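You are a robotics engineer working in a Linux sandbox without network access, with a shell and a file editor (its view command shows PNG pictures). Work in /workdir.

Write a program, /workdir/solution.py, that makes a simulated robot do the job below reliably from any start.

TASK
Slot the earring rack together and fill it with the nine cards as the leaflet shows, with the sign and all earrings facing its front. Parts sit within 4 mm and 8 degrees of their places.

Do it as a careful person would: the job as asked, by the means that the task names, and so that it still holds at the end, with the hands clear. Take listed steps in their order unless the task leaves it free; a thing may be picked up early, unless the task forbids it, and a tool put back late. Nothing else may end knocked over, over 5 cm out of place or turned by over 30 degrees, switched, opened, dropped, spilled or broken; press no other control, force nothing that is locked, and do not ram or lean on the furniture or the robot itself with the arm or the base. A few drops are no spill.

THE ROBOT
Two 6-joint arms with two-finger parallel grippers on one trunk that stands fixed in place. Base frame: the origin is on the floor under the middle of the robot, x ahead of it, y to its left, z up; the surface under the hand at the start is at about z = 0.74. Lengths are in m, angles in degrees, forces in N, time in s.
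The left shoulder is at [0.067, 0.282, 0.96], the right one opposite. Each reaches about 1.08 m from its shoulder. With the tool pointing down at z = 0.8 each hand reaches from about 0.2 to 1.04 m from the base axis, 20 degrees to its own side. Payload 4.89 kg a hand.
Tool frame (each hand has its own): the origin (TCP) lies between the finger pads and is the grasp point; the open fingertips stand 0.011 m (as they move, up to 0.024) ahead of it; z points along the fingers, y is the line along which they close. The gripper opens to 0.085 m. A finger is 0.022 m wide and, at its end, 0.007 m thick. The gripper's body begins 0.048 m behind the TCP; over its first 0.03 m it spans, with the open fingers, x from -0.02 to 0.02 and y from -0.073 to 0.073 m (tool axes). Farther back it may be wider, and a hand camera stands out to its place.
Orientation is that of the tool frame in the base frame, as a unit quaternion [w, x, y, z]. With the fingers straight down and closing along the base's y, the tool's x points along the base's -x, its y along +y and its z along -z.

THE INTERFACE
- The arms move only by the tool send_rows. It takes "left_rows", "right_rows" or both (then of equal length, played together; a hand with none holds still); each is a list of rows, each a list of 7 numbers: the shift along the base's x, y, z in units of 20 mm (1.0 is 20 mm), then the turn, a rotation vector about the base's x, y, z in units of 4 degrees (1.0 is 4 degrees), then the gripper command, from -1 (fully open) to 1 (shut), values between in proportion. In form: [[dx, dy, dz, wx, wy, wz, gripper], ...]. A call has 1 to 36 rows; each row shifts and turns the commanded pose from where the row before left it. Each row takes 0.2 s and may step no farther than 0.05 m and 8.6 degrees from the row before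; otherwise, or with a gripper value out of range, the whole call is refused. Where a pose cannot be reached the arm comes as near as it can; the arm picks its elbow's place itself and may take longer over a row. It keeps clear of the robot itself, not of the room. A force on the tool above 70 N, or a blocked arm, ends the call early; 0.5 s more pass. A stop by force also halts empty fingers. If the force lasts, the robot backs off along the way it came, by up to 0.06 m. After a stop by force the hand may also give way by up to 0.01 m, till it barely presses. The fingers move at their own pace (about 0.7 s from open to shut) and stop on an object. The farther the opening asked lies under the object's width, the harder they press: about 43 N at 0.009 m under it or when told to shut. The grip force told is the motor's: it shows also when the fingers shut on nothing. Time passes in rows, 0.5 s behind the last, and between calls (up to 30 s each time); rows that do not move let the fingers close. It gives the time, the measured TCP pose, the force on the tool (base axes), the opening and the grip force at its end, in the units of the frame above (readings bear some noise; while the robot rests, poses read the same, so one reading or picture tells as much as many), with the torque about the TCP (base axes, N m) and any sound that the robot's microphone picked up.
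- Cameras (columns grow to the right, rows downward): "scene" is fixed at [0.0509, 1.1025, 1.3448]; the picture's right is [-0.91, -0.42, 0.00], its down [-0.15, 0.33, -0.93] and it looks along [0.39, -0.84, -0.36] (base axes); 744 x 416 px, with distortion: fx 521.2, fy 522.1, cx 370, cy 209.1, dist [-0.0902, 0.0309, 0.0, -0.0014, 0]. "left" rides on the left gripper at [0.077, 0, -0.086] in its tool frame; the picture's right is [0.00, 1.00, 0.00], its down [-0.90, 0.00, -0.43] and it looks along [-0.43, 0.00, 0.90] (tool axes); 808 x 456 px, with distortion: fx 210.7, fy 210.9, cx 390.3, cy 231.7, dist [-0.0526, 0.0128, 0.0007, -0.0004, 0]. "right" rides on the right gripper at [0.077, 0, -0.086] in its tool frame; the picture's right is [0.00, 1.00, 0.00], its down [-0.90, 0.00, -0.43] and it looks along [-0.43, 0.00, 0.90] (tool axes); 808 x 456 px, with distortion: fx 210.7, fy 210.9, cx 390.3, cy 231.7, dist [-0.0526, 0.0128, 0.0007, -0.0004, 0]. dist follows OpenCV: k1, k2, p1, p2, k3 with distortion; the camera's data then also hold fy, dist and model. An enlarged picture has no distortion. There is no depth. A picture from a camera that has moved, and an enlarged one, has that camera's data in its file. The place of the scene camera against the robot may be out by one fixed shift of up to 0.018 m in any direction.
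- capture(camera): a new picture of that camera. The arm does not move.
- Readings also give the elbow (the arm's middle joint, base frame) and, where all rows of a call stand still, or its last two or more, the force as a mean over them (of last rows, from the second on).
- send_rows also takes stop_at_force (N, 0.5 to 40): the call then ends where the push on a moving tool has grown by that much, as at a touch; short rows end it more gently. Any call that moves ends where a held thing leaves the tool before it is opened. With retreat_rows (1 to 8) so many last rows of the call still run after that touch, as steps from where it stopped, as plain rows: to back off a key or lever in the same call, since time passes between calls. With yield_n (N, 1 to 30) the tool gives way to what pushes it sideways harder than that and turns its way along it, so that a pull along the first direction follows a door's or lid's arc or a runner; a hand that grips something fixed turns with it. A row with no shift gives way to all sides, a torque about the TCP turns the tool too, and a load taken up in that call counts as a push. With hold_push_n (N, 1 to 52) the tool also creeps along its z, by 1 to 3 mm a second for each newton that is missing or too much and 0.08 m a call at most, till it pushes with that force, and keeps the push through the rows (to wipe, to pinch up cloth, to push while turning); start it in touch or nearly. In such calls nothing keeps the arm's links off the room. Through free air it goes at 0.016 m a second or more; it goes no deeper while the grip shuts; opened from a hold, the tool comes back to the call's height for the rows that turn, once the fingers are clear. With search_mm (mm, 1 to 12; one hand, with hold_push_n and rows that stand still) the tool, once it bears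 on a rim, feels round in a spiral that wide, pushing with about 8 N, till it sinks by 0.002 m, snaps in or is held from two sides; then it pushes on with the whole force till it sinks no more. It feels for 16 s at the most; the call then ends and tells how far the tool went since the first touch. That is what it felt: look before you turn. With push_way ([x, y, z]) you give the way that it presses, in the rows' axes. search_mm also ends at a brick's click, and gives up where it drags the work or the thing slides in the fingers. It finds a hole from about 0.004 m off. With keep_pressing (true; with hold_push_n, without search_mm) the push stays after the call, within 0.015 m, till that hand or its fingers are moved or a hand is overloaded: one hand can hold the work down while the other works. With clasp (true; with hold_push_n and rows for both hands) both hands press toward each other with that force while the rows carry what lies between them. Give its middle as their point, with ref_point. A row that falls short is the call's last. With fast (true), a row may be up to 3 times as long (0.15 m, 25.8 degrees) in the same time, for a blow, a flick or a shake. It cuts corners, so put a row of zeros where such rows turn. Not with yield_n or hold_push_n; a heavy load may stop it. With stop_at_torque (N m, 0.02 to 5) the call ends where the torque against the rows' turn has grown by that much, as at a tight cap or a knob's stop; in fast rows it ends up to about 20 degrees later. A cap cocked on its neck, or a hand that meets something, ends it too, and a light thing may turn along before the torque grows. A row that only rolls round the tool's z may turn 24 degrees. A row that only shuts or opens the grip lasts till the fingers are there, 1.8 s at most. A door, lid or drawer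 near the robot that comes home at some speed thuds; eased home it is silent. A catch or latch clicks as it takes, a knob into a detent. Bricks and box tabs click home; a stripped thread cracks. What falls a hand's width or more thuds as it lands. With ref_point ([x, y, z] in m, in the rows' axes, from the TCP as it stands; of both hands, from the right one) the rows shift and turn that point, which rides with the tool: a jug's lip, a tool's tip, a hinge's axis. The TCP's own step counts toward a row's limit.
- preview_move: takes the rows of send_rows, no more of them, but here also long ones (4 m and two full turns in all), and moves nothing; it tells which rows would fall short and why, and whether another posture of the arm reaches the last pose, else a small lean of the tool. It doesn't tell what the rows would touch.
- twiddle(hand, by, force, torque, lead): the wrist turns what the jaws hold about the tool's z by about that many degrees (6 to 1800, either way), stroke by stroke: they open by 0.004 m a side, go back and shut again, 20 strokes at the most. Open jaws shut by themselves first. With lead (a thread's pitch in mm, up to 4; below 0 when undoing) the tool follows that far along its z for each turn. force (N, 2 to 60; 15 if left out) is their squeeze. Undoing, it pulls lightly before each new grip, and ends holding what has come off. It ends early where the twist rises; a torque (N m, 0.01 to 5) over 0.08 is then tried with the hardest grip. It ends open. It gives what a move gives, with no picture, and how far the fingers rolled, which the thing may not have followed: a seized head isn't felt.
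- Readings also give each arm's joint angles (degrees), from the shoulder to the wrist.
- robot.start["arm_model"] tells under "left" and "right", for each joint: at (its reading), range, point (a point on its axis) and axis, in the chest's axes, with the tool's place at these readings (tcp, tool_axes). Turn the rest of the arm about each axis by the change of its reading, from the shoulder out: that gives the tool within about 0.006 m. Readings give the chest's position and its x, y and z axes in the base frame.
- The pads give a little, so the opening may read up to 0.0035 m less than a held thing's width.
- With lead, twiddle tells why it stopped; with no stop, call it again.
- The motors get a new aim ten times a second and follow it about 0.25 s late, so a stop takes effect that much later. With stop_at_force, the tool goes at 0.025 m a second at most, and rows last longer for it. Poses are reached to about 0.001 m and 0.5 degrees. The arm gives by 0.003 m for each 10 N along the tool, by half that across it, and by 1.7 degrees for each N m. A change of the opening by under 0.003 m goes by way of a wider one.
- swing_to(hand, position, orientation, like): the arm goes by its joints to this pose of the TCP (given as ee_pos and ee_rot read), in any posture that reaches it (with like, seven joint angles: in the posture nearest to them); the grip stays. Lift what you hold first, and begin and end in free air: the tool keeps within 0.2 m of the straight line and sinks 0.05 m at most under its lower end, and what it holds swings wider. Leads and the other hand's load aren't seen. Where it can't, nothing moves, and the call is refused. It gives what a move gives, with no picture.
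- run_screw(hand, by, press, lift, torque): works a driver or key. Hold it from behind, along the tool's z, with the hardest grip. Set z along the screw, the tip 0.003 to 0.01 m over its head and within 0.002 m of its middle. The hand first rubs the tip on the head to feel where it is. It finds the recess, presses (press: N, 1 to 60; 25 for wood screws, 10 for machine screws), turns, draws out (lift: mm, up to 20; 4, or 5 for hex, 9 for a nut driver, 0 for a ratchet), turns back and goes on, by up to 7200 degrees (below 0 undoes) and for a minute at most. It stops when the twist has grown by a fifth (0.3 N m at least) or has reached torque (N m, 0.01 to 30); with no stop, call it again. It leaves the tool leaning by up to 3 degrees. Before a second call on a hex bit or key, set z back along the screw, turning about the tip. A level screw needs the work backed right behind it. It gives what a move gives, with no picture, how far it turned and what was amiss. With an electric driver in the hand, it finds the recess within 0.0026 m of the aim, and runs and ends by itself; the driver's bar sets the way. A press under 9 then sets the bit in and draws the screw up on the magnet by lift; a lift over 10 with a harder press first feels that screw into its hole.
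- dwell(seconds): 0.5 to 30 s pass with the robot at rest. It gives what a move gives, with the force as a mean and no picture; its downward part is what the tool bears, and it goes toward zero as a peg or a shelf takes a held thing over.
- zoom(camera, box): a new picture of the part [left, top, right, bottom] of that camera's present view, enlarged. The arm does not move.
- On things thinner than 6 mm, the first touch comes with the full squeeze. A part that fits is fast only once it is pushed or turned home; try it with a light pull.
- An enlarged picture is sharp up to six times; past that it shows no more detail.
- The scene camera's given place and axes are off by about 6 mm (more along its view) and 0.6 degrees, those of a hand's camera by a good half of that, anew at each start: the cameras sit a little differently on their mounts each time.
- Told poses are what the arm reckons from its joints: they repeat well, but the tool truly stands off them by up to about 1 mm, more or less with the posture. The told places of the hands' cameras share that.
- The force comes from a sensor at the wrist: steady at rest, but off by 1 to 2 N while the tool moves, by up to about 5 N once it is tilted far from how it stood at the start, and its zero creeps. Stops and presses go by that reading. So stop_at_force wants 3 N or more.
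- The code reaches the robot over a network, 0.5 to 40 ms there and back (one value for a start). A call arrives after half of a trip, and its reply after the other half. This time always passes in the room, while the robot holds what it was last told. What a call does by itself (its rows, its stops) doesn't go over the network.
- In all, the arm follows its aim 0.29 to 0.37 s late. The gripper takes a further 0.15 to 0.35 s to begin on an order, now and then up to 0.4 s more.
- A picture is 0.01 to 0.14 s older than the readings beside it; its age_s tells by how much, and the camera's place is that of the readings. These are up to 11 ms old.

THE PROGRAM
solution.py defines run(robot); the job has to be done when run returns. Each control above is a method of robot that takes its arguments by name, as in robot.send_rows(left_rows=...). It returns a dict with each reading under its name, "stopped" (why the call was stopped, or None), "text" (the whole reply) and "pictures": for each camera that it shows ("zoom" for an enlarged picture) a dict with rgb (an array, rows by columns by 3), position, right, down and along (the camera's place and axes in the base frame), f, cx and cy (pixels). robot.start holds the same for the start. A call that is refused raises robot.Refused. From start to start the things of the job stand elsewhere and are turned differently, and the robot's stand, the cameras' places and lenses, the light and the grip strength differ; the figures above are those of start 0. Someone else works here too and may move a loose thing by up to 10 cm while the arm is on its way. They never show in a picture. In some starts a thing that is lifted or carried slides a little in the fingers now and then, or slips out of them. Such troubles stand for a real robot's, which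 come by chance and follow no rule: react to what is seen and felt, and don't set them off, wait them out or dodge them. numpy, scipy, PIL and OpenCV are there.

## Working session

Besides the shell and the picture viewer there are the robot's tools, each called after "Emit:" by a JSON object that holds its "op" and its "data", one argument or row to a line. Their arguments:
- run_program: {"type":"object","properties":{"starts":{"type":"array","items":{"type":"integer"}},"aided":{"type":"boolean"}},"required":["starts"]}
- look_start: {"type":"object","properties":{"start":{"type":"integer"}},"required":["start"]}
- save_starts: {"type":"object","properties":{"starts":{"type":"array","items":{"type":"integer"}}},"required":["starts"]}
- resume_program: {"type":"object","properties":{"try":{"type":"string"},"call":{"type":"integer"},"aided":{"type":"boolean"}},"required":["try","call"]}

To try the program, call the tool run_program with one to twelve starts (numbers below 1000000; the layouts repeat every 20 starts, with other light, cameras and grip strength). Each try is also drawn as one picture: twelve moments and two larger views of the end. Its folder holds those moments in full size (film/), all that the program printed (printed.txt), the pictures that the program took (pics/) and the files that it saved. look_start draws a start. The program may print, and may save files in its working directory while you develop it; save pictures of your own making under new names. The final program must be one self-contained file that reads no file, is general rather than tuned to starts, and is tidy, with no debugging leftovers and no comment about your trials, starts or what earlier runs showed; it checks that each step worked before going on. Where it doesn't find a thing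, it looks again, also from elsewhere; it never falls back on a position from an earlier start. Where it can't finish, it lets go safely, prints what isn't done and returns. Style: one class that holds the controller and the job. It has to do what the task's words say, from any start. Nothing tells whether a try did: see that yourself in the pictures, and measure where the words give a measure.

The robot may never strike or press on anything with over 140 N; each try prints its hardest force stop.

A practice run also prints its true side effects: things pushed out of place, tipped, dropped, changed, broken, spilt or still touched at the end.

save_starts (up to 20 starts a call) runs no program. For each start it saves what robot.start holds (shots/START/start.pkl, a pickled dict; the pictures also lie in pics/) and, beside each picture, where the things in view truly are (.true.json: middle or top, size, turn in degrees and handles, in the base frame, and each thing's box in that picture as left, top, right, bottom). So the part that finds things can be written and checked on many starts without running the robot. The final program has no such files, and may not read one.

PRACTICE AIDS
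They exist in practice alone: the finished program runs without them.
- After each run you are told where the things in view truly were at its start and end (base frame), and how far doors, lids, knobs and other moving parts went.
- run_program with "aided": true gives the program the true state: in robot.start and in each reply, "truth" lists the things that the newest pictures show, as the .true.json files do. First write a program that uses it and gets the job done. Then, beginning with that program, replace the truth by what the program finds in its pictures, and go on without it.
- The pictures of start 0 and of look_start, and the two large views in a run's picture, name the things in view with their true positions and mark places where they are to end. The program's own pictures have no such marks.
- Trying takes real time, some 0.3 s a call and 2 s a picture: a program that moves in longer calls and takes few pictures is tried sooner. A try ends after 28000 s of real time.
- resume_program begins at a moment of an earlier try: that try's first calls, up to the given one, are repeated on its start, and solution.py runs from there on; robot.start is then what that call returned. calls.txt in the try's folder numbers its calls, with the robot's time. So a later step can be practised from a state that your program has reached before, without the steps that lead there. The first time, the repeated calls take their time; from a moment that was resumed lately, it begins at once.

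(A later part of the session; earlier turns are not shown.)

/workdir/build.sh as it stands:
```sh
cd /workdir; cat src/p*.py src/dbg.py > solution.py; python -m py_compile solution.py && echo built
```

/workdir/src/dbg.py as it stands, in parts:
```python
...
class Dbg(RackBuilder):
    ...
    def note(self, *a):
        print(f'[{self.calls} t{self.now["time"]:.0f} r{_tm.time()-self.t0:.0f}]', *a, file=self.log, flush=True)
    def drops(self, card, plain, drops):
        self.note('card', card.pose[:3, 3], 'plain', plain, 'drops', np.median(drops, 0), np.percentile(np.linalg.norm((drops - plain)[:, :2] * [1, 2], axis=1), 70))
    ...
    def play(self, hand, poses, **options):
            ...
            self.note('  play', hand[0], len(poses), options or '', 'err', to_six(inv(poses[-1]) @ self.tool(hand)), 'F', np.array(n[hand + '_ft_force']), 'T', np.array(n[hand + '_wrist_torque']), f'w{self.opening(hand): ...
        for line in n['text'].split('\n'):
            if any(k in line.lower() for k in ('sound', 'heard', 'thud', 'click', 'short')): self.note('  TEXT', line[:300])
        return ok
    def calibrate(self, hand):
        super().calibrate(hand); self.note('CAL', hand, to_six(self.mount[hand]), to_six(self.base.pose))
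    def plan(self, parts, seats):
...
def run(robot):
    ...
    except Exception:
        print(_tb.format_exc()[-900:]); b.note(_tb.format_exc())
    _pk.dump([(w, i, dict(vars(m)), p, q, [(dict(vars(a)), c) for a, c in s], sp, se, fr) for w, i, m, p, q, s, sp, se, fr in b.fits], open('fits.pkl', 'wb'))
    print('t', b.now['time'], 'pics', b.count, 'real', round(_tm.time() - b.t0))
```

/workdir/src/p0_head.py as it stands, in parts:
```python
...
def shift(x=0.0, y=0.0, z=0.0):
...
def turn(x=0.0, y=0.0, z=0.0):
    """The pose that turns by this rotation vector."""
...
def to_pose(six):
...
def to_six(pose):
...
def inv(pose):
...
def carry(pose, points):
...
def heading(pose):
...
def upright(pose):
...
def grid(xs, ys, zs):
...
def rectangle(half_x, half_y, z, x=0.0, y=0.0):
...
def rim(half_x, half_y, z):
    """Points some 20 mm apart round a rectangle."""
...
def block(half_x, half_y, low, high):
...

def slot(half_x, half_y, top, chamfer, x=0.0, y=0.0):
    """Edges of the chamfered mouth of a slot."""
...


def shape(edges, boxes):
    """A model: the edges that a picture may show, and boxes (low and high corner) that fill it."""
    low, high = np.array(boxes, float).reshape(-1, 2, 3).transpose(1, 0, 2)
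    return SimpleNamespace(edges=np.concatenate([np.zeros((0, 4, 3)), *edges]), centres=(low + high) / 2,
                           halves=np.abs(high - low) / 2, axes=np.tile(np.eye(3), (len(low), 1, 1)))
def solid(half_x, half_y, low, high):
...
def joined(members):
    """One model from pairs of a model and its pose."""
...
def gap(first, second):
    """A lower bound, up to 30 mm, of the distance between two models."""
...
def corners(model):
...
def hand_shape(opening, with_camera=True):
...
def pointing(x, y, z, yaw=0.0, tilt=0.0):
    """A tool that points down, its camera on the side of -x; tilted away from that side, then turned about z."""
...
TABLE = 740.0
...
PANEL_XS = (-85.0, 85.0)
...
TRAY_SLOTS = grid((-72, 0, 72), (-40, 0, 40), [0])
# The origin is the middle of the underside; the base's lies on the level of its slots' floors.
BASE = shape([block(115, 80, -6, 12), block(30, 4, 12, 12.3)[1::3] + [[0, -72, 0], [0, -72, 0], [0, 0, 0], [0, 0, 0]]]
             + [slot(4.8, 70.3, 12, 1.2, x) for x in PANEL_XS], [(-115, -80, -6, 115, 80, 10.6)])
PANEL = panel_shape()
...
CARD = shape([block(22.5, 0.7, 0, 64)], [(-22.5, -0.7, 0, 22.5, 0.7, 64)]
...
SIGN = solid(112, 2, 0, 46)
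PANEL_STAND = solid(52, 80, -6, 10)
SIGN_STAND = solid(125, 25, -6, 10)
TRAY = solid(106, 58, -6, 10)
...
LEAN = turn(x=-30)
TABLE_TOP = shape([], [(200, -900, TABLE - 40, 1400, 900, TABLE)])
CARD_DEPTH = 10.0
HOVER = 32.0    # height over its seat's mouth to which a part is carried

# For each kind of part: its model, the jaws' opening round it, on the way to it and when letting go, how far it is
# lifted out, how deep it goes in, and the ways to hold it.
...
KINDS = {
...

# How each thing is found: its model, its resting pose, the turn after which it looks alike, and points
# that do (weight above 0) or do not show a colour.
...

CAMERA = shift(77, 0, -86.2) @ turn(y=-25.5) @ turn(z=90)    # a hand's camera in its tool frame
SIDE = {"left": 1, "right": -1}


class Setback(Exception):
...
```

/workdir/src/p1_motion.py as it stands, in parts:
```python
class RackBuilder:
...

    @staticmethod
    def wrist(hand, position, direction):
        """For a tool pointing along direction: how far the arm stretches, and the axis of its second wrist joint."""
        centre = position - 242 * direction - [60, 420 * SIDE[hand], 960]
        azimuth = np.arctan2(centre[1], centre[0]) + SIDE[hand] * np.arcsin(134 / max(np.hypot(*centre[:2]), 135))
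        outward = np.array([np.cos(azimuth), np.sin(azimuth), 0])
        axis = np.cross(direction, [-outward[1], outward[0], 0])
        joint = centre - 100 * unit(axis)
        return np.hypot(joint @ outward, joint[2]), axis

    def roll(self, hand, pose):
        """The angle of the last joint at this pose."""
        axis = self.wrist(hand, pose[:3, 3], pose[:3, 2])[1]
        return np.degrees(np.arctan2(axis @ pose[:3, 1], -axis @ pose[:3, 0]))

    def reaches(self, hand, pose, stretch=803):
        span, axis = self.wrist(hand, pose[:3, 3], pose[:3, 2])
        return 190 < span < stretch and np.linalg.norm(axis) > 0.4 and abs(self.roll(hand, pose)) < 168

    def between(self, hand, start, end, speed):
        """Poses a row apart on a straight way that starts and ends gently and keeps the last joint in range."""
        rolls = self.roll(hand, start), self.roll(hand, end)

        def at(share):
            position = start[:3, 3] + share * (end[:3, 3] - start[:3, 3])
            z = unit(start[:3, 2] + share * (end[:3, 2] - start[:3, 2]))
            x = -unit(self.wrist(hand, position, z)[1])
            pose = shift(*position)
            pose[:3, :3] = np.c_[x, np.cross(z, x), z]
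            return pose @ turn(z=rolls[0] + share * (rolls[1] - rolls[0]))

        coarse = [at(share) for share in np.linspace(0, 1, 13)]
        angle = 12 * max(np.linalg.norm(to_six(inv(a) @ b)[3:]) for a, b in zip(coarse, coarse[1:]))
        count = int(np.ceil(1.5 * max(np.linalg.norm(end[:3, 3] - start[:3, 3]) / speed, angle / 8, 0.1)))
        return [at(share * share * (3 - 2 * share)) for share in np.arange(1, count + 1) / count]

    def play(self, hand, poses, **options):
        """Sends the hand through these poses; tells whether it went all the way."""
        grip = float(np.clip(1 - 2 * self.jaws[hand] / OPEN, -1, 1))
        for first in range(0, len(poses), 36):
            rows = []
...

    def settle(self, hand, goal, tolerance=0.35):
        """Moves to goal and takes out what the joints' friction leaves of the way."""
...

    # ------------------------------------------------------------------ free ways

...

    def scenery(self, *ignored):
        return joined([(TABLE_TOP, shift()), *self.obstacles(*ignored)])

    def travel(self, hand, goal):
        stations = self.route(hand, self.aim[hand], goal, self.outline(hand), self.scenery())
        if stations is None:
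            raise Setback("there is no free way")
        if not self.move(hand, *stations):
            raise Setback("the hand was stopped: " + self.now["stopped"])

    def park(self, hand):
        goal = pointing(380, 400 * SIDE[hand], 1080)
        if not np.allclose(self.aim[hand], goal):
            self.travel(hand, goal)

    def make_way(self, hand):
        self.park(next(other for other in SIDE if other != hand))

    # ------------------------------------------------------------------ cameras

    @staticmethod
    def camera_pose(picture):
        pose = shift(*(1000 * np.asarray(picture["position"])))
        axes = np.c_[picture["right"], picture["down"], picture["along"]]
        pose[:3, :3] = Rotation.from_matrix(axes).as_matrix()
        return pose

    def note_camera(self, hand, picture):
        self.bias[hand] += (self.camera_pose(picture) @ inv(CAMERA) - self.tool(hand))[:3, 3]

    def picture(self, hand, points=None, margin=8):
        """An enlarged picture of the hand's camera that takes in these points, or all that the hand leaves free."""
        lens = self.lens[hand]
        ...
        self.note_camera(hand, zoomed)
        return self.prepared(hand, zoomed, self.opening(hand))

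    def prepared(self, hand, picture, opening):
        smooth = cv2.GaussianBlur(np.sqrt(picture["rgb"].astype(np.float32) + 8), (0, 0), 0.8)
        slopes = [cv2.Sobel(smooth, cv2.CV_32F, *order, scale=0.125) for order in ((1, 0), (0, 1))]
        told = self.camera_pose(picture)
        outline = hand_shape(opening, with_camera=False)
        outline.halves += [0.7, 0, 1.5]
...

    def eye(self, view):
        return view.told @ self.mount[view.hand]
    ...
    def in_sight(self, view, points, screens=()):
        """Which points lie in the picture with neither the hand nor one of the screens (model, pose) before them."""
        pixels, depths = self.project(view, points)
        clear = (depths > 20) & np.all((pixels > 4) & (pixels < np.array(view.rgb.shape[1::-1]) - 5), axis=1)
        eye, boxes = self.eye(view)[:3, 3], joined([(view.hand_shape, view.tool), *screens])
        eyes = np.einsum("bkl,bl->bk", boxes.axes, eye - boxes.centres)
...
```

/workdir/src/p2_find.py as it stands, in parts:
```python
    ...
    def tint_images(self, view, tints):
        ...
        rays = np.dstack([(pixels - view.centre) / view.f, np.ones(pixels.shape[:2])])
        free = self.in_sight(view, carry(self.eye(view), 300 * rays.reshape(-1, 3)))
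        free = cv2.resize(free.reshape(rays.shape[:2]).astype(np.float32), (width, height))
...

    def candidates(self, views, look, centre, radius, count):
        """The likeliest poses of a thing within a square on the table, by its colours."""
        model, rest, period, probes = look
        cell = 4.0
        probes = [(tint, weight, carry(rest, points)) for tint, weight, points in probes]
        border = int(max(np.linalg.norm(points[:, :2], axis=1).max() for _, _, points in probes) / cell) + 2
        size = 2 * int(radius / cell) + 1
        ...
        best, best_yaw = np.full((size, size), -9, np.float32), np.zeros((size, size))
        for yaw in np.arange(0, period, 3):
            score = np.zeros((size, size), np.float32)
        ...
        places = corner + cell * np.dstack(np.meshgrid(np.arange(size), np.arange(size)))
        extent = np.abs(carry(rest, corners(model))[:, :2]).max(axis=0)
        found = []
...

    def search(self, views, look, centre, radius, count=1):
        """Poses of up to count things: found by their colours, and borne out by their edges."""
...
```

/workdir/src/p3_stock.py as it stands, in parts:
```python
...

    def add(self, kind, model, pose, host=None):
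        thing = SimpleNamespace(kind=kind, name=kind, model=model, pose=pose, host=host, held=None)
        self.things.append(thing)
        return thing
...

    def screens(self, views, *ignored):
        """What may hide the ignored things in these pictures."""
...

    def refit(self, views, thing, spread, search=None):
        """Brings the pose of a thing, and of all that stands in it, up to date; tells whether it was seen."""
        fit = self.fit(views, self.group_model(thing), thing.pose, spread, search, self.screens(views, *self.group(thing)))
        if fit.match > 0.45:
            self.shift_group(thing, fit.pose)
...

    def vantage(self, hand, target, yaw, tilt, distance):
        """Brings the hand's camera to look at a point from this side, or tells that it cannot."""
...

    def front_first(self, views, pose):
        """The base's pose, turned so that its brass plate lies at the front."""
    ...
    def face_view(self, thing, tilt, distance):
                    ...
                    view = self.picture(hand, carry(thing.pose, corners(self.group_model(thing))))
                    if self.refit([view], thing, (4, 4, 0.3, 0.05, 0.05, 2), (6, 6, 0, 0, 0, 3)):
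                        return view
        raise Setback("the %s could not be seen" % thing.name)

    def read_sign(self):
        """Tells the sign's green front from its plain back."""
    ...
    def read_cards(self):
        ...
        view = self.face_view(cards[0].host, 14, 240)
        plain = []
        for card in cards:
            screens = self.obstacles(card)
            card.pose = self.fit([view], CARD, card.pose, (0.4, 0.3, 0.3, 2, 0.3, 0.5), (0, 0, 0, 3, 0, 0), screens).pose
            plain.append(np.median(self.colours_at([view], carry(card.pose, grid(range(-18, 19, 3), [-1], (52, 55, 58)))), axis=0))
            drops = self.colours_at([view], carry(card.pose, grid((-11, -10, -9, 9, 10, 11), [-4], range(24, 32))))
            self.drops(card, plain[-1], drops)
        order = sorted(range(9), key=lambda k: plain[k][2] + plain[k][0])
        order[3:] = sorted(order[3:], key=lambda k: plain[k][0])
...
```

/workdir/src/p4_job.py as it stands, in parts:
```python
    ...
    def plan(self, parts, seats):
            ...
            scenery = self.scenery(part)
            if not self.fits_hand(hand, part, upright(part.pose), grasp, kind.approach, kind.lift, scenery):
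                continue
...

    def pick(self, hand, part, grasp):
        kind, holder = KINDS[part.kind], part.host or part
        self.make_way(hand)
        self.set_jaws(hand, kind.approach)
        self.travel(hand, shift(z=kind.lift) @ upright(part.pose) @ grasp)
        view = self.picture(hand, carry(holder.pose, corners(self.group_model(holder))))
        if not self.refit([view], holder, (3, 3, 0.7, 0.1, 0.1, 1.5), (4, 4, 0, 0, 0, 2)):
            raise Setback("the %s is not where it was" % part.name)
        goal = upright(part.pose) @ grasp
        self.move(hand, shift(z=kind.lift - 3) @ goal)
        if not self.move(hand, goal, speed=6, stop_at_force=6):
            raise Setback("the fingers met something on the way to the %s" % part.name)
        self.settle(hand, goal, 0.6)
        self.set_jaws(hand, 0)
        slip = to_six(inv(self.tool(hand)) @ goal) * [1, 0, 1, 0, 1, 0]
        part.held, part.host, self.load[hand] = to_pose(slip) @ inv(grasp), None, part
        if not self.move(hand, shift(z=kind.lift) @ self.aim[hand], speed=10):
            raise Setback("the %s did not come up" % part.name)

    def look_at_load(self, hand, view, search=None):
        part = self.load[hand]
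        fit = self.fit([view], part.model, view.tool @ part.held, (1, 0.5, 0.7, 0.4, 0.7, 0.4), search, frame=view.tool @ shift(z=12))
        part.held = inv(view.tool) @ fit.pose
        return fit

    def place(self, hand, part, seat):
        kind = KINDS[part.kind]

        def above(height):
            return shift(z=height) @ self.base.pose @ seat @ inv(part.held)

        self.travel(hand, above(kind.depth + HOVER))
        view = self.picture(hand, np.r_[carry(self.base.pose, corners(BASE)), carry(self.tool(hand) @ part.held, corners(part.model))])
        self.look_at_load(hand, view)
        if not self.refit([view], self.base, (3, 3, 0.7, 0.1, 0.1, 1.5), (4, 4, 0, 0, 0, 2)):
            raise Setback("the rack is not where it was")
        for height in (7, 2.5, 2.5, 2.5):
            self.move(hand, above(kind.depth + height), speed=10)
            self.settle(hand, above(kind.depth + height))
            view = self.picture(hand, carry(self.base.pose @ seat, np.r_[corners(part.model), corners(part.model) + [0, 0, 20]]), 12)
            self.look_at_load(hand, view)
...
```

```bash
cd /workdir; python - <<'E'
s=open('src/p0_head.py').read()
a=s.index('PANEL_STAND = '); b=s.index('TABLE_TOP = ')
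s=s[:a]+'''TRAY = shape([block(105, 58.5, -6, 10)] + [flat(23.1, 1.1, 10, x, y) for x, y, _ in TRAY_SLOTS], [(-105, -58.5, -6, 105, 58.5, 10)])
MODELS = {"base": BASE, "panel": PANEL, "rail": RAIL, "card": CARD, "sign": SIGN, "card holder": TRAY,
          "panel holder": solid(52, 80, -6, 10), "sign holder": solid(125, 25, -6, 10),
          "leaflet": joined([(solid(215, 1, 0, 308), turn(x=-30))])}
SAG = turn(x=2)    # a card leans forward in its slot under its earrings' weight
'''+s[b:]
s=s.replace('''BASE = shape([block(115, 80, -6, 12), block(30, 4, 12, 12.3)[1::3] + [[0, -72, 0], [0, -72, 0], [0, 0, 0], [0, 0, 0]]]
             + [slot(4.8, 70.3, 12, 1.2, x) for x in PANEL_XS], [(-115, -80, -6, 115, 80, 10.6)])''','''BASE = shape([block(115, 80, -6, 12), flat(30, 4, 12.3, 0, -72)] + [slot(4.8, 70.3, 12, 1.2, x) for x in PANEL_XS],
             [(-115, -80, -6, 115, 80, 10.6)])''')
s=s.replace('''def slot(half_x''','''def flat(half_x, half_y, z, x, y):
    """Edges of a rectangle on a face that looks up."""
    ends = rectangle(half_x, half_y, z, x, y)
    return np.array([[a, b, (0, 0, 1), (0, 0, 1)] for a, b in zip(ends, np.roll(ends, -1, axis=0))], float)


def slot(half_x''')
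s=s.replace("CARD_DEPTH = 10.0","CARD_DEPTH = 11.0")
for k in ("PANEL","RAIL","CARD","SIGN"): s=s.replace(f"SimpleNamespace(model={k}, ","SimpleNamespace(")
s=s.replace("# For each kind of part: its model, the jaws' opening","# For each kind of part: the jaws' opening")
a=s.index('# How each thing is found'); b=s.index('CAMERA = ')
s=s[:a]+'''# Points of each kind of thing that show a colour (weight above 0), or do not.
PROBES = {
    "base": [("brown", 1, rim(106, 71, 12)), ("brown", -1, rim(124, 89, 12))],
    "rail": [("wood", 1, rim(106, 6, 23)), ("wood", -1, rim(122, 22, 23))],
    "panel": [("wood", 0.6, grid([0], range(-60, 61, 20), [25])), ("wood", 0.6, grid([0], [60], (90, 140, 185)))],
    "panel holder": [("wood", -1, rim(55, 88, 25)), ("grey", 0.4, rim(45, 76, 10))],
    "sign": [("green", 0.7, grid(range(-90, 91, 15), [0], [28])), ("wood", 0.5, grid(range(-105, 106, 15), [0], [46]))],
    "sign holder": [("grey", 0.5, rim(119, 19, 10)), ("table", -0.3, rim(119, 19, 10)),
                    ("table", 0.3, rim(134, 34, 10)), ("grey", -0.5, rim(134, 34, 10))],
    "card": [],
    "card holder": [("grey", 0.7, np.r_[rim(100, 52, 10), grid((-36, 36), range(-40, 41, 20), [10])]),
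                    ("table", -0.5, rim(100, 52, 10)), ("table", 0.5, rim(115, 67, 10)), ("grey", -0.5, rim(115, 67, 10))],
    "leaflet": [(tint, weight, carry(turn(x=-30), points)) for tint, weight, points in (
        ("paper", 1, grid(range(-208, 209, 26), [0], (6, 100))), ("paper", 0.3, grid((-208, 208), [0], (200, 300))),
        ("paper", -1, np.r_[grid(range(-200, 201, 40), [0], [-10]), grid((-225, 225), [0], (6, 100, 200))]))],
}

# What there is to find: how many, the height of its origin over the table, and what stands in it.
STOCK = {"base": (1, 6, None, ()), "rail": (3, 0, None, ()), "leaflet": (1, 1, None, ()),
         "panel holder": (1, 6, "panel", ((-27, 0, 0), (27, 0, 0))), "sign holder": (1, 6, "sign", ((0, 0, 0),)),
         "card holder": (1, 6, "card", TRAY_SLOTS)}

'''+s[b:]
s=s.replace('''SIDE = {"left": 1, "right": -1}
''','''SIDE = {"left": 1, "right": -1}
OTHER = {"left": "right", "right": "left"}
''')
open('src/p0_head.py','w').write(s)

s=open('src/p1_motion.py').read()
a=s.index('    def settle('); b=s.index('    # ------------------------------------------------------------------ free ways')
s=s[:a]+'''    def go(self, hand, *stations, **options):
        if not self.move(hand, *stations, **options):
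            raise Setback("the %s hand was stopped: %s" % (hand, self.now["stopped"]))

    def corrected(self, hand, goal):
        """The aim that brings the measured pose to goal."""
        return self.aim[hand] @ inv(self.tool(hand)) @ goal

'''+s[b:]
a=s.index('    def scenery('); b=s.index('    # ------------------------------------------------------------------ cameras')
s=s[:a]+'''    def scenery(self, *ignored):
        return joined([(TABLE_TOP, shift()), *self.obstacles(*ignored)])

    def keep_out(self, hand):
        """The space round a hand that the other one leaves free."""
        space = joined([(self.outline(hand), self.aim[hand])])
        space.halves += 22
        return space

    def travel(self, hand, goal):
        """Takes a hand to goal by a free way; the other hand withdraws if it is in the way."""
        other = OTHER[hand]
        for _ in range(2):
            scenery = joined([(self.scenery(), shift()), (self.keep_out(other), shift())])
            blocked = gap(joined([(self.outline(hand), goal)]), self.keep_out(other)) < 20
            stations = None if blocked else self.route(hand, self.aim[hand], goal, self.outline(hand), scenery)
            if stations is not None:
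                return self.go(hand, *stations)
            if np.allclose(goal, self.parking(hand)):
                break
            self.park(other)
        raise Setback("the %s hand has no free way" % hand)

    @staticmethod
    def parking(hand):
        return pointing(380, 400 * SIDE[hand], 1080)

    def park(self, hand):
        if not np.allclose(self.aim[hand], self.parking(hand)):
            self.travel(hand, self.parking(hand))

'''+s[b:]
s=s.replace('''        return self.prepared(hand, zoomed, self.opening(hand))

    def prepared(self, hand, picture, opening):''','''        return self.prepared(hand, zoomed, {side: (self.tool(side), self.opening(side)) for side in SIDE})

    def prepared(self, hand, picture, hands):''')
a=s.index('        outline = hand_shape(opening, with_camera=False)'); b=s.index('    def eye(')
s=s[:a]+'''        outlines = joined([(hand_shape(opening, side != hand), tool) for side, (tool, opening) in hands.items()])
        outlines.halves += [0.7, 0, 1.5]
        return SimpleNamespace(hand=hand, rgb=picture["rgb"], slopes=slopes, f=picture["f"], told=told, hands=outlines,
                               tools={side: tool for side, (tool, _) in hands.items()},
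                               centre=np.array([picture["cx"], picture["cy"]]),
                               grain=max(float(np.median(np.linalg.norm(slopes[0], axis=2))), 0.015))

'''+s[b:]
s=s.replace("joined([(view.hand_shape, view.tool), *screens])","joined([(view.hands, shift()), *screens])").replace("with neither the hand nor one","with neither a hand nor one")
open('src/p1_motion.py','w').write(s)

s=open('src/p2_find.py').read()
s=s.replace('''    def candidates(self, views, look, centre, radius, count):
        """The likeliest poses of a thing within a square on the table, by its colours."""
        model, rest, period, probes = look
        cell = 4.0
        probes = [(tint, weight, carry(rest, points)) for tint, weight, points in probes]
''','''    def candidates(self, views, thing, centre, radius, yaws, count):
        """The likeliest poses of a thing with all that stands in it, within a square on the table, by their colours."""
        cell, group = 4.0, self.group(thing)
        rest = shift(z=thing.pose[2, 3]) @ inv(upright(thing.pose)) @ thing.pose
        probes = [(tint, weight / sum(other.kind == member.kind for other in group),
                   carry(rest @ inv(thing.pose) @ member.pose, points))
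                  for member in group for tint, weight, points in PROBES[member.kind] if member is thing or weight > 0]
''').replace("for yaw in np.arange(0, period, 3):","for yaw in yaws:").replace("corners(model))[:, :2])","corners(thing.model))[:, :2])")
s=s.replace("300 * rays.reshape(-1, 3)))","300 * rays.reshape(-1, 3)), self.loads(view))")
a=s.index('    def search(')
s=s[:a]+'''    def search(self, views, thing, centre, radius, yaws, count=1):
        """Up to count poses for a thing: found by its colours, and borne out by its edges."""
        fits = [self.fit(views, self.group_model(thing), pose, (6, 6, 0.3, 0.05, 0.05, 3), (9, 9, 0, 0, 0, 5), frame=upright(pose))
                for pose in self.candidates(views, thing, centre, radius, yaws, count + 1)]
        return [fit.pose for fit in sorted(fits, key=lambda fit: -fit.match)[:count] if fit.match > 0.46]

'''
open('src/p2_find.py','w').write(s)

s=open('src/p3_stock.py').read()
s=s.replace('''    def add(self, kind, model, pose, host=None):
        thing = SimpleNamespace(kind=kind, name=kind, model=model, pose=pose, host=host, held=None)
''','''    def add(self, kind, pose, host=None):
        thing = SimpleNamespace(kind=kind, name=kind, model=MODELS[kind], pose=pose, host=host, held=None)
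''')
a=s.index('    def screens('); b=s.index('    def refit(')
s=s[:a]+'''    def loads(self, view):
        """What the hands hold in this picture, as pairs of a model and its pose."""
        return [(part.model, view.tools[hand] @ part.held) for hand, part in self.load.items() if part is not None]

'''+s[b:]
s=s.replace('''        fit = self.fit(views, self.group_model(thing), thing.pose, spread, search, self.screens(views, *self.group(thing)))
''','''        screens = self.obstacles(*self.group(thing)) + self.loads(views[0])
        fit = self.fit(views, self.group_model(thing), thing.pose, spread, search, screens)
''')
a=s.index('    def vantage('); b=s.index('    def front_first(')
s=s[:a]+'''    @staticmethod
    def looking(target, yaw, tilt, distance):
        """The pose of a hand whose camera looks at a point from this side and this far."""
        pose = pointing(0, 0, 0, yaw, tilt)
        return shift(*(target - distance * (pose @ turn(y=-19))[:3, 2] - (pose @ CAMERA)[:3, 3])) @ pose

    def vantage(self, hand, target, yaw, tilt, distance):
        """Brings the hand's camera to look at a point from this side, or tells that it cannot."""
        for scale in (1.0, 1.15, 1.3, 1.5):
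            goal = self.looking(target, yaw, tilt, scale * distance)
            if self.reaches(hand, goal) and self.room(hand, [goal], self.outline(hand), self.scenery()) > 20:
                self.travel(hand, goal)
                return True
        return False

    def take_stock(self):
        """Finds everything on the table, looking from more places as long as something is missing."""
        views = self.survey([(540, 250, 0, 0), (780, 250, 0, 5), (650, 100, 90, 0)])
        for hand in SIDE:
            self.note_table([view for view in views if view.hand == hand])
        missing = {}
        for kind, (count, height, part, places) in STOCK.items():
            missing[kind] = [self.add(kind, shift(z=TABLE + height)) for _ in range(count)]
            for place in places:
                self.add(part, shift(z=TABLE + height) @ shift(*place), missing[kind][0])
        for stations in ([], [(430, 120, 0, 0), (660, 60, 0, 10)], [(620, 330, -60, 0), (760, 150, 50, 5)]):
            views += self.survey(stations) if missing else []
            for kind, things in list(missing.items()):
                yaws = range(0, 360 if kind in ("panel holder", "leaflet") else 180, 3)
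                poses = self.search(views, things[0], (700, -30), 520, yaws, len(things))
                if len(poses) == len(things):
                    for thing, pose in zip(missing.pop(kind), poses):
                        self.shift_group(thing, pose)
        if set(missing) - {"leaflet"}:
            raise Setback("not found: " + ", ".join(missing))
        self.base = self.things[0]
        self.base.pose = self.front_first(views, self.base.pose)
        for hand in SIDE:
            self.calibrate(hand)
        for thing in self.things:
            if thing.host is None and thing.kind not in ("base", "leaflet"):
                self.refit(views, thing, (6, 6, 0.3, 0.05, 0.05, 3), (6, 6, 0, 0, 0, 3))
        self.read_sign()
        self.read_cards()

    def find_again(self, hand, thing):
        """Looks from above, and from more and more sides, for a thing that has been moved."""
        views, centre, yaw = [], thing.pose[:3, 3], heading(thing.pose)
        others = [other for other in self.things if other is not thing and other.kind == thing.kind and other.host is None]
        for swing in (0, 60, -60, 120, -120):
            if not self.vantage(hand, centre, swing - SIDE[hand] * 15, 0 if swing else 10, 400):
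                continue
            views.append(self.picture(hand, centre + rectangle(230, 230, 0)))
            poses = self.search(views, thing, centre, 140, yaw + np.arange(-60, 61, 3), 1 + len(others))
            poses = [pose for pose in poses if all(np.linalg.norm((pose - other.pose)[:3, 3]) > 20 for other in others)]
            if poses:
                return self.shift_group(thing, min(poses, key=lambda pose: np.linalg.norm(pose[:3, 3] - centre)))
        raise Setback("the %s was not found again" % thing.name)

'''+s[b:]
s=s.replace('''        plain = []
        for card in cards:
            screens = self.obstacles(card)
            card.pose = self.fit([view], CARD, card.pose, (0.4, 0.3, 0.3, 2, 0.3, 0.5), (0, 0, 0, 3, 0, 0), screens).pose
''','''        plain = []
        for card in cards:
''').replace('''            self.drops(card, plain[-1], drops)
''','''            if np.percentile(np.linalg.norm((drops - plain[-1]) * [1, 2, 0], axis=1), 70) < 0.4:
                card.pose = card.pose @ turn(z=180)
            card.pose = card.pose @ SAG
        self.refit([view], cards[0].host, (3, 3, 0.3, 0.05, 0.05, 1), (3, 3, 0, 0, 0, 0))
''')
s=s.replace('''                    if self.refit([view], thing, (4, 4, 0.3, 0.05, 0.05, 2), (6, 6, 0, 0, 0, 3)):
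                        return view
''','''                    if self.refit([view], thing, (4, 4, 0.3, 0.05, 0.05, 2), (6, 6, 0, 0, 0, 3)):
                        return view
                    self.find_again(hand, thing)
                    break
''')
open('src/p3_stock.py','w').write(s)

s=open('src/p4_job.py').read()
a=s.index('    def pick(')
s=s[:a]+'''    def pick(self, hand, part, grasp):
        kind, holder = KINDS[part.kind], part.host or part
        if abs(self.jaws[hand] - kind.approach) > 1:
            self.jaws[hand] = kind.approach
        self.travel(hand, shift(z=kind.lift) @ upright(part.pose) @ grasp)
        view = self.picture(hand, carry(holder.pose, corners(self.group_model(holder))))
        if not self.refit([view], holder, (3, 3, 0.7, 0.1, 0.1, 1.5), (5, 5, 0, 0, 0, 2)):
            self.find_again(hand, holder)
            raise Setback("the %s was not where it had been" % part.name)
        goal = upright(part.pose) @ grasp
        aim = self.corrected(hand, goal)
        if not self.move(hand, shift(z=kind.lift - 6) @ aim, aim, speed=7, rest=1, stop_at_force=7):
            self.go(hand, shift(z=kind.lift) @ goal)
            self.find_again(hand, holder)
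            raise Setback("the fingers met something on their way to the %s" % part.name)
        self.set_jaws(hand, 0)
        slip = to_six(inv(self.tool(hand)) @ goal) * [1, 0, 1, 0, 1, 0]
        part.held, part.host, self.load[hand] = to_pose(slip) @ inv(grasp), None, part
        self.go(hand, shift(z=kind.lift) @ self.aim[hand], speed=12, rest=0)

    def post_watch(self, hand):
        """Brings the idle hand to where its camera sees the rack's front or back; tells whether there is such a place."""
        target, side = carry(self.base.pose, [0, 0, 110]), SIDE[hand]
        scenery = joined([(self.scenery(), shift()), (self.keep_out(OTHER[hand]), shift())])
        posts = []
        for bearing, distance in itertools.product(range(75, 156, 10), (470, 540)):
            pose = self.looking(target, side * bearing + 180, 30, distance)
            slant = max(0.8 - abs(np.sin(np.radians(side * bearing - heading(self.base.pose)))), 0)
            if side * (pose @ shift(z=-242))[1, 3] < 440 and self.reaches(hand, pose):
                if self.room(hand, [pose], self.outline(hand), scenery) > 22:
                    posts.append((10 * slant + abs(bearing - 120) / 45 + distance / 100, pose))
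        if posts and not any(np.allclose(pose, self.aim[hand], atol=0.03, rtol=0.02) for _, pose in posts):
            self.travel(hand, min(posts, key=lambda post: post[0])[1])
        return bool(posts)

    def second_view(self, hand, points):
        """The idle hand's picture of these points, put on the footing on which the rack's pose is known."""
        view = self.picture(hand, points, 14)
        fit = self.fit([view], self.group_model(self.base), self.base.pose, (1.5, 1.5, 1.5, 0.05, 0.05, 0.05),
                       (3, 3, 0, 0, 0, 0), self.loads(view))
        if fit.match > 0.4:
            view.told = self.base.pose @ inv(fit.pose) @ view.told
        return view

    def look_at_load(self, hand, seat, watched):
        """Measures the rack, and how the part sits in the fingers; tells how well the part was seen."""
        part, tool = self.load[hand], self.tool(hand)
        points = np.r_[carry(self.base.pose @ seat, corners(part.model)), carry(tool @ part.held, corners(part.model))]
        views = [self.picture(hand, points, 14)]
        if not self.refit(views, self.base, (2, 2, 0.7, 0.1, 0.1, 0.6), (3, 3, 0, 0, 0, 0)):
            raise Setback("the rack was not where it had been")
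        if watched:
            views.append(self.second_view(OTHER[hand], points))
        fit = self.fit(views, part.model, tool @ part.held, (3, 0.5, 5, 0.4, 4, 0.4), (4, 0, 9, 0, 7, 0),
                       self.obstacles(), tool @ shift(z=14))
        if fit.match > 0.5:
            part.held = inv(tool) @ fit.pose
        return fit.match

    def offset(self, hand, seat):
        """The held part's pose against its seat."""
        return to_six(inv(self.base.pose @ seat) @ self.tool(hand) @ self.load[hand].held)

    def place(self, hand, part, seat):
        kind = KINDS[part.kind]
        half = np.abs(corners(part.model)[:, :2]).max()

        def above(height, aside=(0, 0)):
            return self.base.pose @ seat @ shift(*aside, kind.depth + height) @ inv(part.held)

        self.travel(hand, above(HOVER))
        watched = self.post_watch(OTHER[hand])
        view = self.picture(hand, carry(self.base.pose, corners(BASE)))
        if not self.refit([view], self.base, (3, 3, 0.7, 0.1, 0.1, 1.5), (5, 5, 0, 0, 0, 2)):
            self.find_again(hand, self.base)
            raise Setback("the rack was not where it had been")
        for aside in ((0, 0), (0, 0), (1, 0.5), (-1, -0.5), (-1, 0.5), (1, -0.5)):
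            self.move(hand, self.corrected(hand, above(10)), speed=10, stop_at_force=5)
            if self.look_at_load(hand, seat, watched) < 0.3:
                raise Setback("the %s is not in the hand" % part.name)
            for height in (4, 3, 3, 2.5, 2.5):
                self.move(hand, self.corrected(hand, above(height, aside)), speed=8)
                error = self.offset(hand, seat) - [*aside, 0, 0, 0, 0]
                self.note("error", error)
                if np.hypot(*error[:2]) + half * np.radians(abs(error[5])) < 0.9:
                    break
            for force in (6, 11):
                rest = self.offset(hand, seat)[2]
                if rest > 1.8:
                    self.play(hand, [shift(z=-z) @ self.aim[hand] for z in np.arange(1.4, rest + 4.5, 1.4)], stop_at_force=force)
                    self.note("pressed", self.offset(hand, seat))
            if self.offset(hand, seat)[2] > 1.8:
                self.look_at_load(hand, seat, watched)
            if self.offset(hand, seat)[2] < 1.8:
                break
        else:
            raise Setback("the %s did not go in" % part.name)
        self.set_jaws(hand, kind.release)
        part.pose = self.base.pose @ seat @ (SAG if part.kind == "card" else shift())
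        part.host, self.load[hand] = self.base, None
        self.go(hand, shift(z=kind.depth + HOVER) @ self.aim[hand], speed=15)
        points = carry(part.pose, corners(part.model))
        view = self.second_view(OTHER[hand], points) if watched else self.picture(hand, points)
        self.fit([view], part.model, part.pose, (1, 0.5, 3, 1, 2, 0.5), (0, 0, 12, 0, 0, 0), self.obstacles(part))

    def run(self):
        for hand in SIDE:
            self.park(hand)
        self.take_stock()
        for name, seats in LEAFLET_STEPS:
            seats, setbacks = list(seats), 0
            while seats:
                parts = [thing for thing in self.things if thing.name == name and thing.host is not self.base]
                try:
                    if all(part is None for part in self.load.values()):
                        hand, part, grasp, seat = self.plan(parts, seats)
                        self.pick(hand, part, grasp)
                    self.place(hand, part, seat)
                    seats = [other for other in seats if not np.allclose(other[:3, 3], seat[:3, 3])]
                except Setback as setback:
                    self.note("SETBACK", setback)
                    setbacks += 1
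                    if setbacks > 2 or "was stopped" in str(setback) or "not in the hand" in str(setback):
                        raise
        for hand in SIDE:
            self.park(hand)
'''
s=s.replace("            if not self.fits_hand(hand, part, upright(part.pose), grasp, kind.approach","            if not self.fits_hand(hand, part, upright(part.pose), grasp, kind.approach")
open('src/p4_job.py','w').write(s)

s=open('src/dbg.py').read()
s=s.replace("def prepared(self, hand, picture, opening):\n        view = super().prepared(hand, picture, opening)","def prepared(self, hand, picture, opening):\n        view = super().prepared(hand, picture, opening)")
a=s.index('    def drops('); b=s.index('    def prepared(')
s=s[:a]+s[b:]
s=s.replace('''        for line in n['text']''','''        self.watch_truth()
        for line in n['text']''')
s=s.replace('''    def calibrate(''','''    known = None
    def watch_truth(self):
        T = self.now.get('truth')
        if not T: return
        if self.known is None: self.known = []
        for t in T:
            c = np.array(t['centre']) * 1000
            if not any(k in t['name'] for k in ('rack', 'panel', 'rail', 'card', 'sign')): continue
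            held = [h for h, p in self.load.items() if p is not None and p.kind in t['name'] and np.linalg.norm(carry(self.tool(h) @ p.held, corners(p.model).max(0) * [0, 0, .5]) - c) < 15]
            if held:
                h = held[0]; p = self.load[h]
                self.note('    held', carry(inv(self.tool(h) @ p.held), c) - corners(p.model).max(0) * [0, 0, .5], t['tilt'])
                continue
            if not any(n == t['name'] and np.linalg.norm(c - k) < 4 for n, k in self.known):
                if self.things: self.note('  TRUTH', t['name'], c, t['yaw'], t['tilt'])
                self.known.append((t['name'], c))
    def calibrate(''')
s=s.replace('''        print(_tb.format_exc()[-900:]); b.note(_tb.format_exc())
''','''        print(_tb.format_exc()[-200:]); b.note(_tb.format_exc())
        try:
            for h in SIDE: b.play(h, [b.aim[h]] * 4); b.picture(h)
        except Exception: pass
''')
open('src/dbg.py','w').write(s)
E
sh build.sh; python - <<'E'
import pickle,json
s=pickle.load(open('/workdir/shots/0/start.pkl','rb')); print(s['text'][:1500])
E
tail -5 runs/007_start0/calls.txt | cut -c1-300; ls runs/007_start0/pics | tail -4; du -sh runs; df -h /workdir | tail -1
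```

```text
built
time: 0.0
left_ee_pos: [0.6158, 0.3133, 1.0847]
left_ee_rot: [0.0, 0.0, 1.0, -0.001]
left_ft_force: [0.0, 0.0, 0.0]
left_wrist_torque: [0.0, 0.0, 0.0]
left_gripper_width: 0.0853
left_grasp_force: 0.0
left_joint angles: [-2.9, 8.3, 0.0, 89.6, 97.9, 89.9, -2.9]
left_elbow: [0.1212, 0.416, 1.3809]
right_ee_pos: [0.5721, -0.2746, 0.985]
right_ee_rot: [0.0, 0.0, 1.0, 0.0]
right_ft_force: [0.0, 0.0, 0.0]
right_wrist_torque: [0.0, 0.0, 0.0]
right_gripper_width: 0.0853
right_grasp_force: 0.0
right_joint angles: [1.3, 7.4, 0.0, 105.8, 113.2, 90.0, 1.3]
right_elbow: [0.115, -0.4121, 1.381]
chest position: [-0.0002, 0.0001, 0.96]
chest axes: [[1.0, -0.0002, 0.0], [0.0002, 1.0, 0.0], [0.0, 0.0, 1.0]]
408 699.7 s send_rows
409 699.7 s zoom
410 701.5 s send_rows
411 703.3 s send_rows
412 705.5 s send_rows
447_zoom.json
447_zoom.png
453_zoom.json
453_zoom.png
272M	runs
/dev/vda        252G  1.7G   80G   3% /
```

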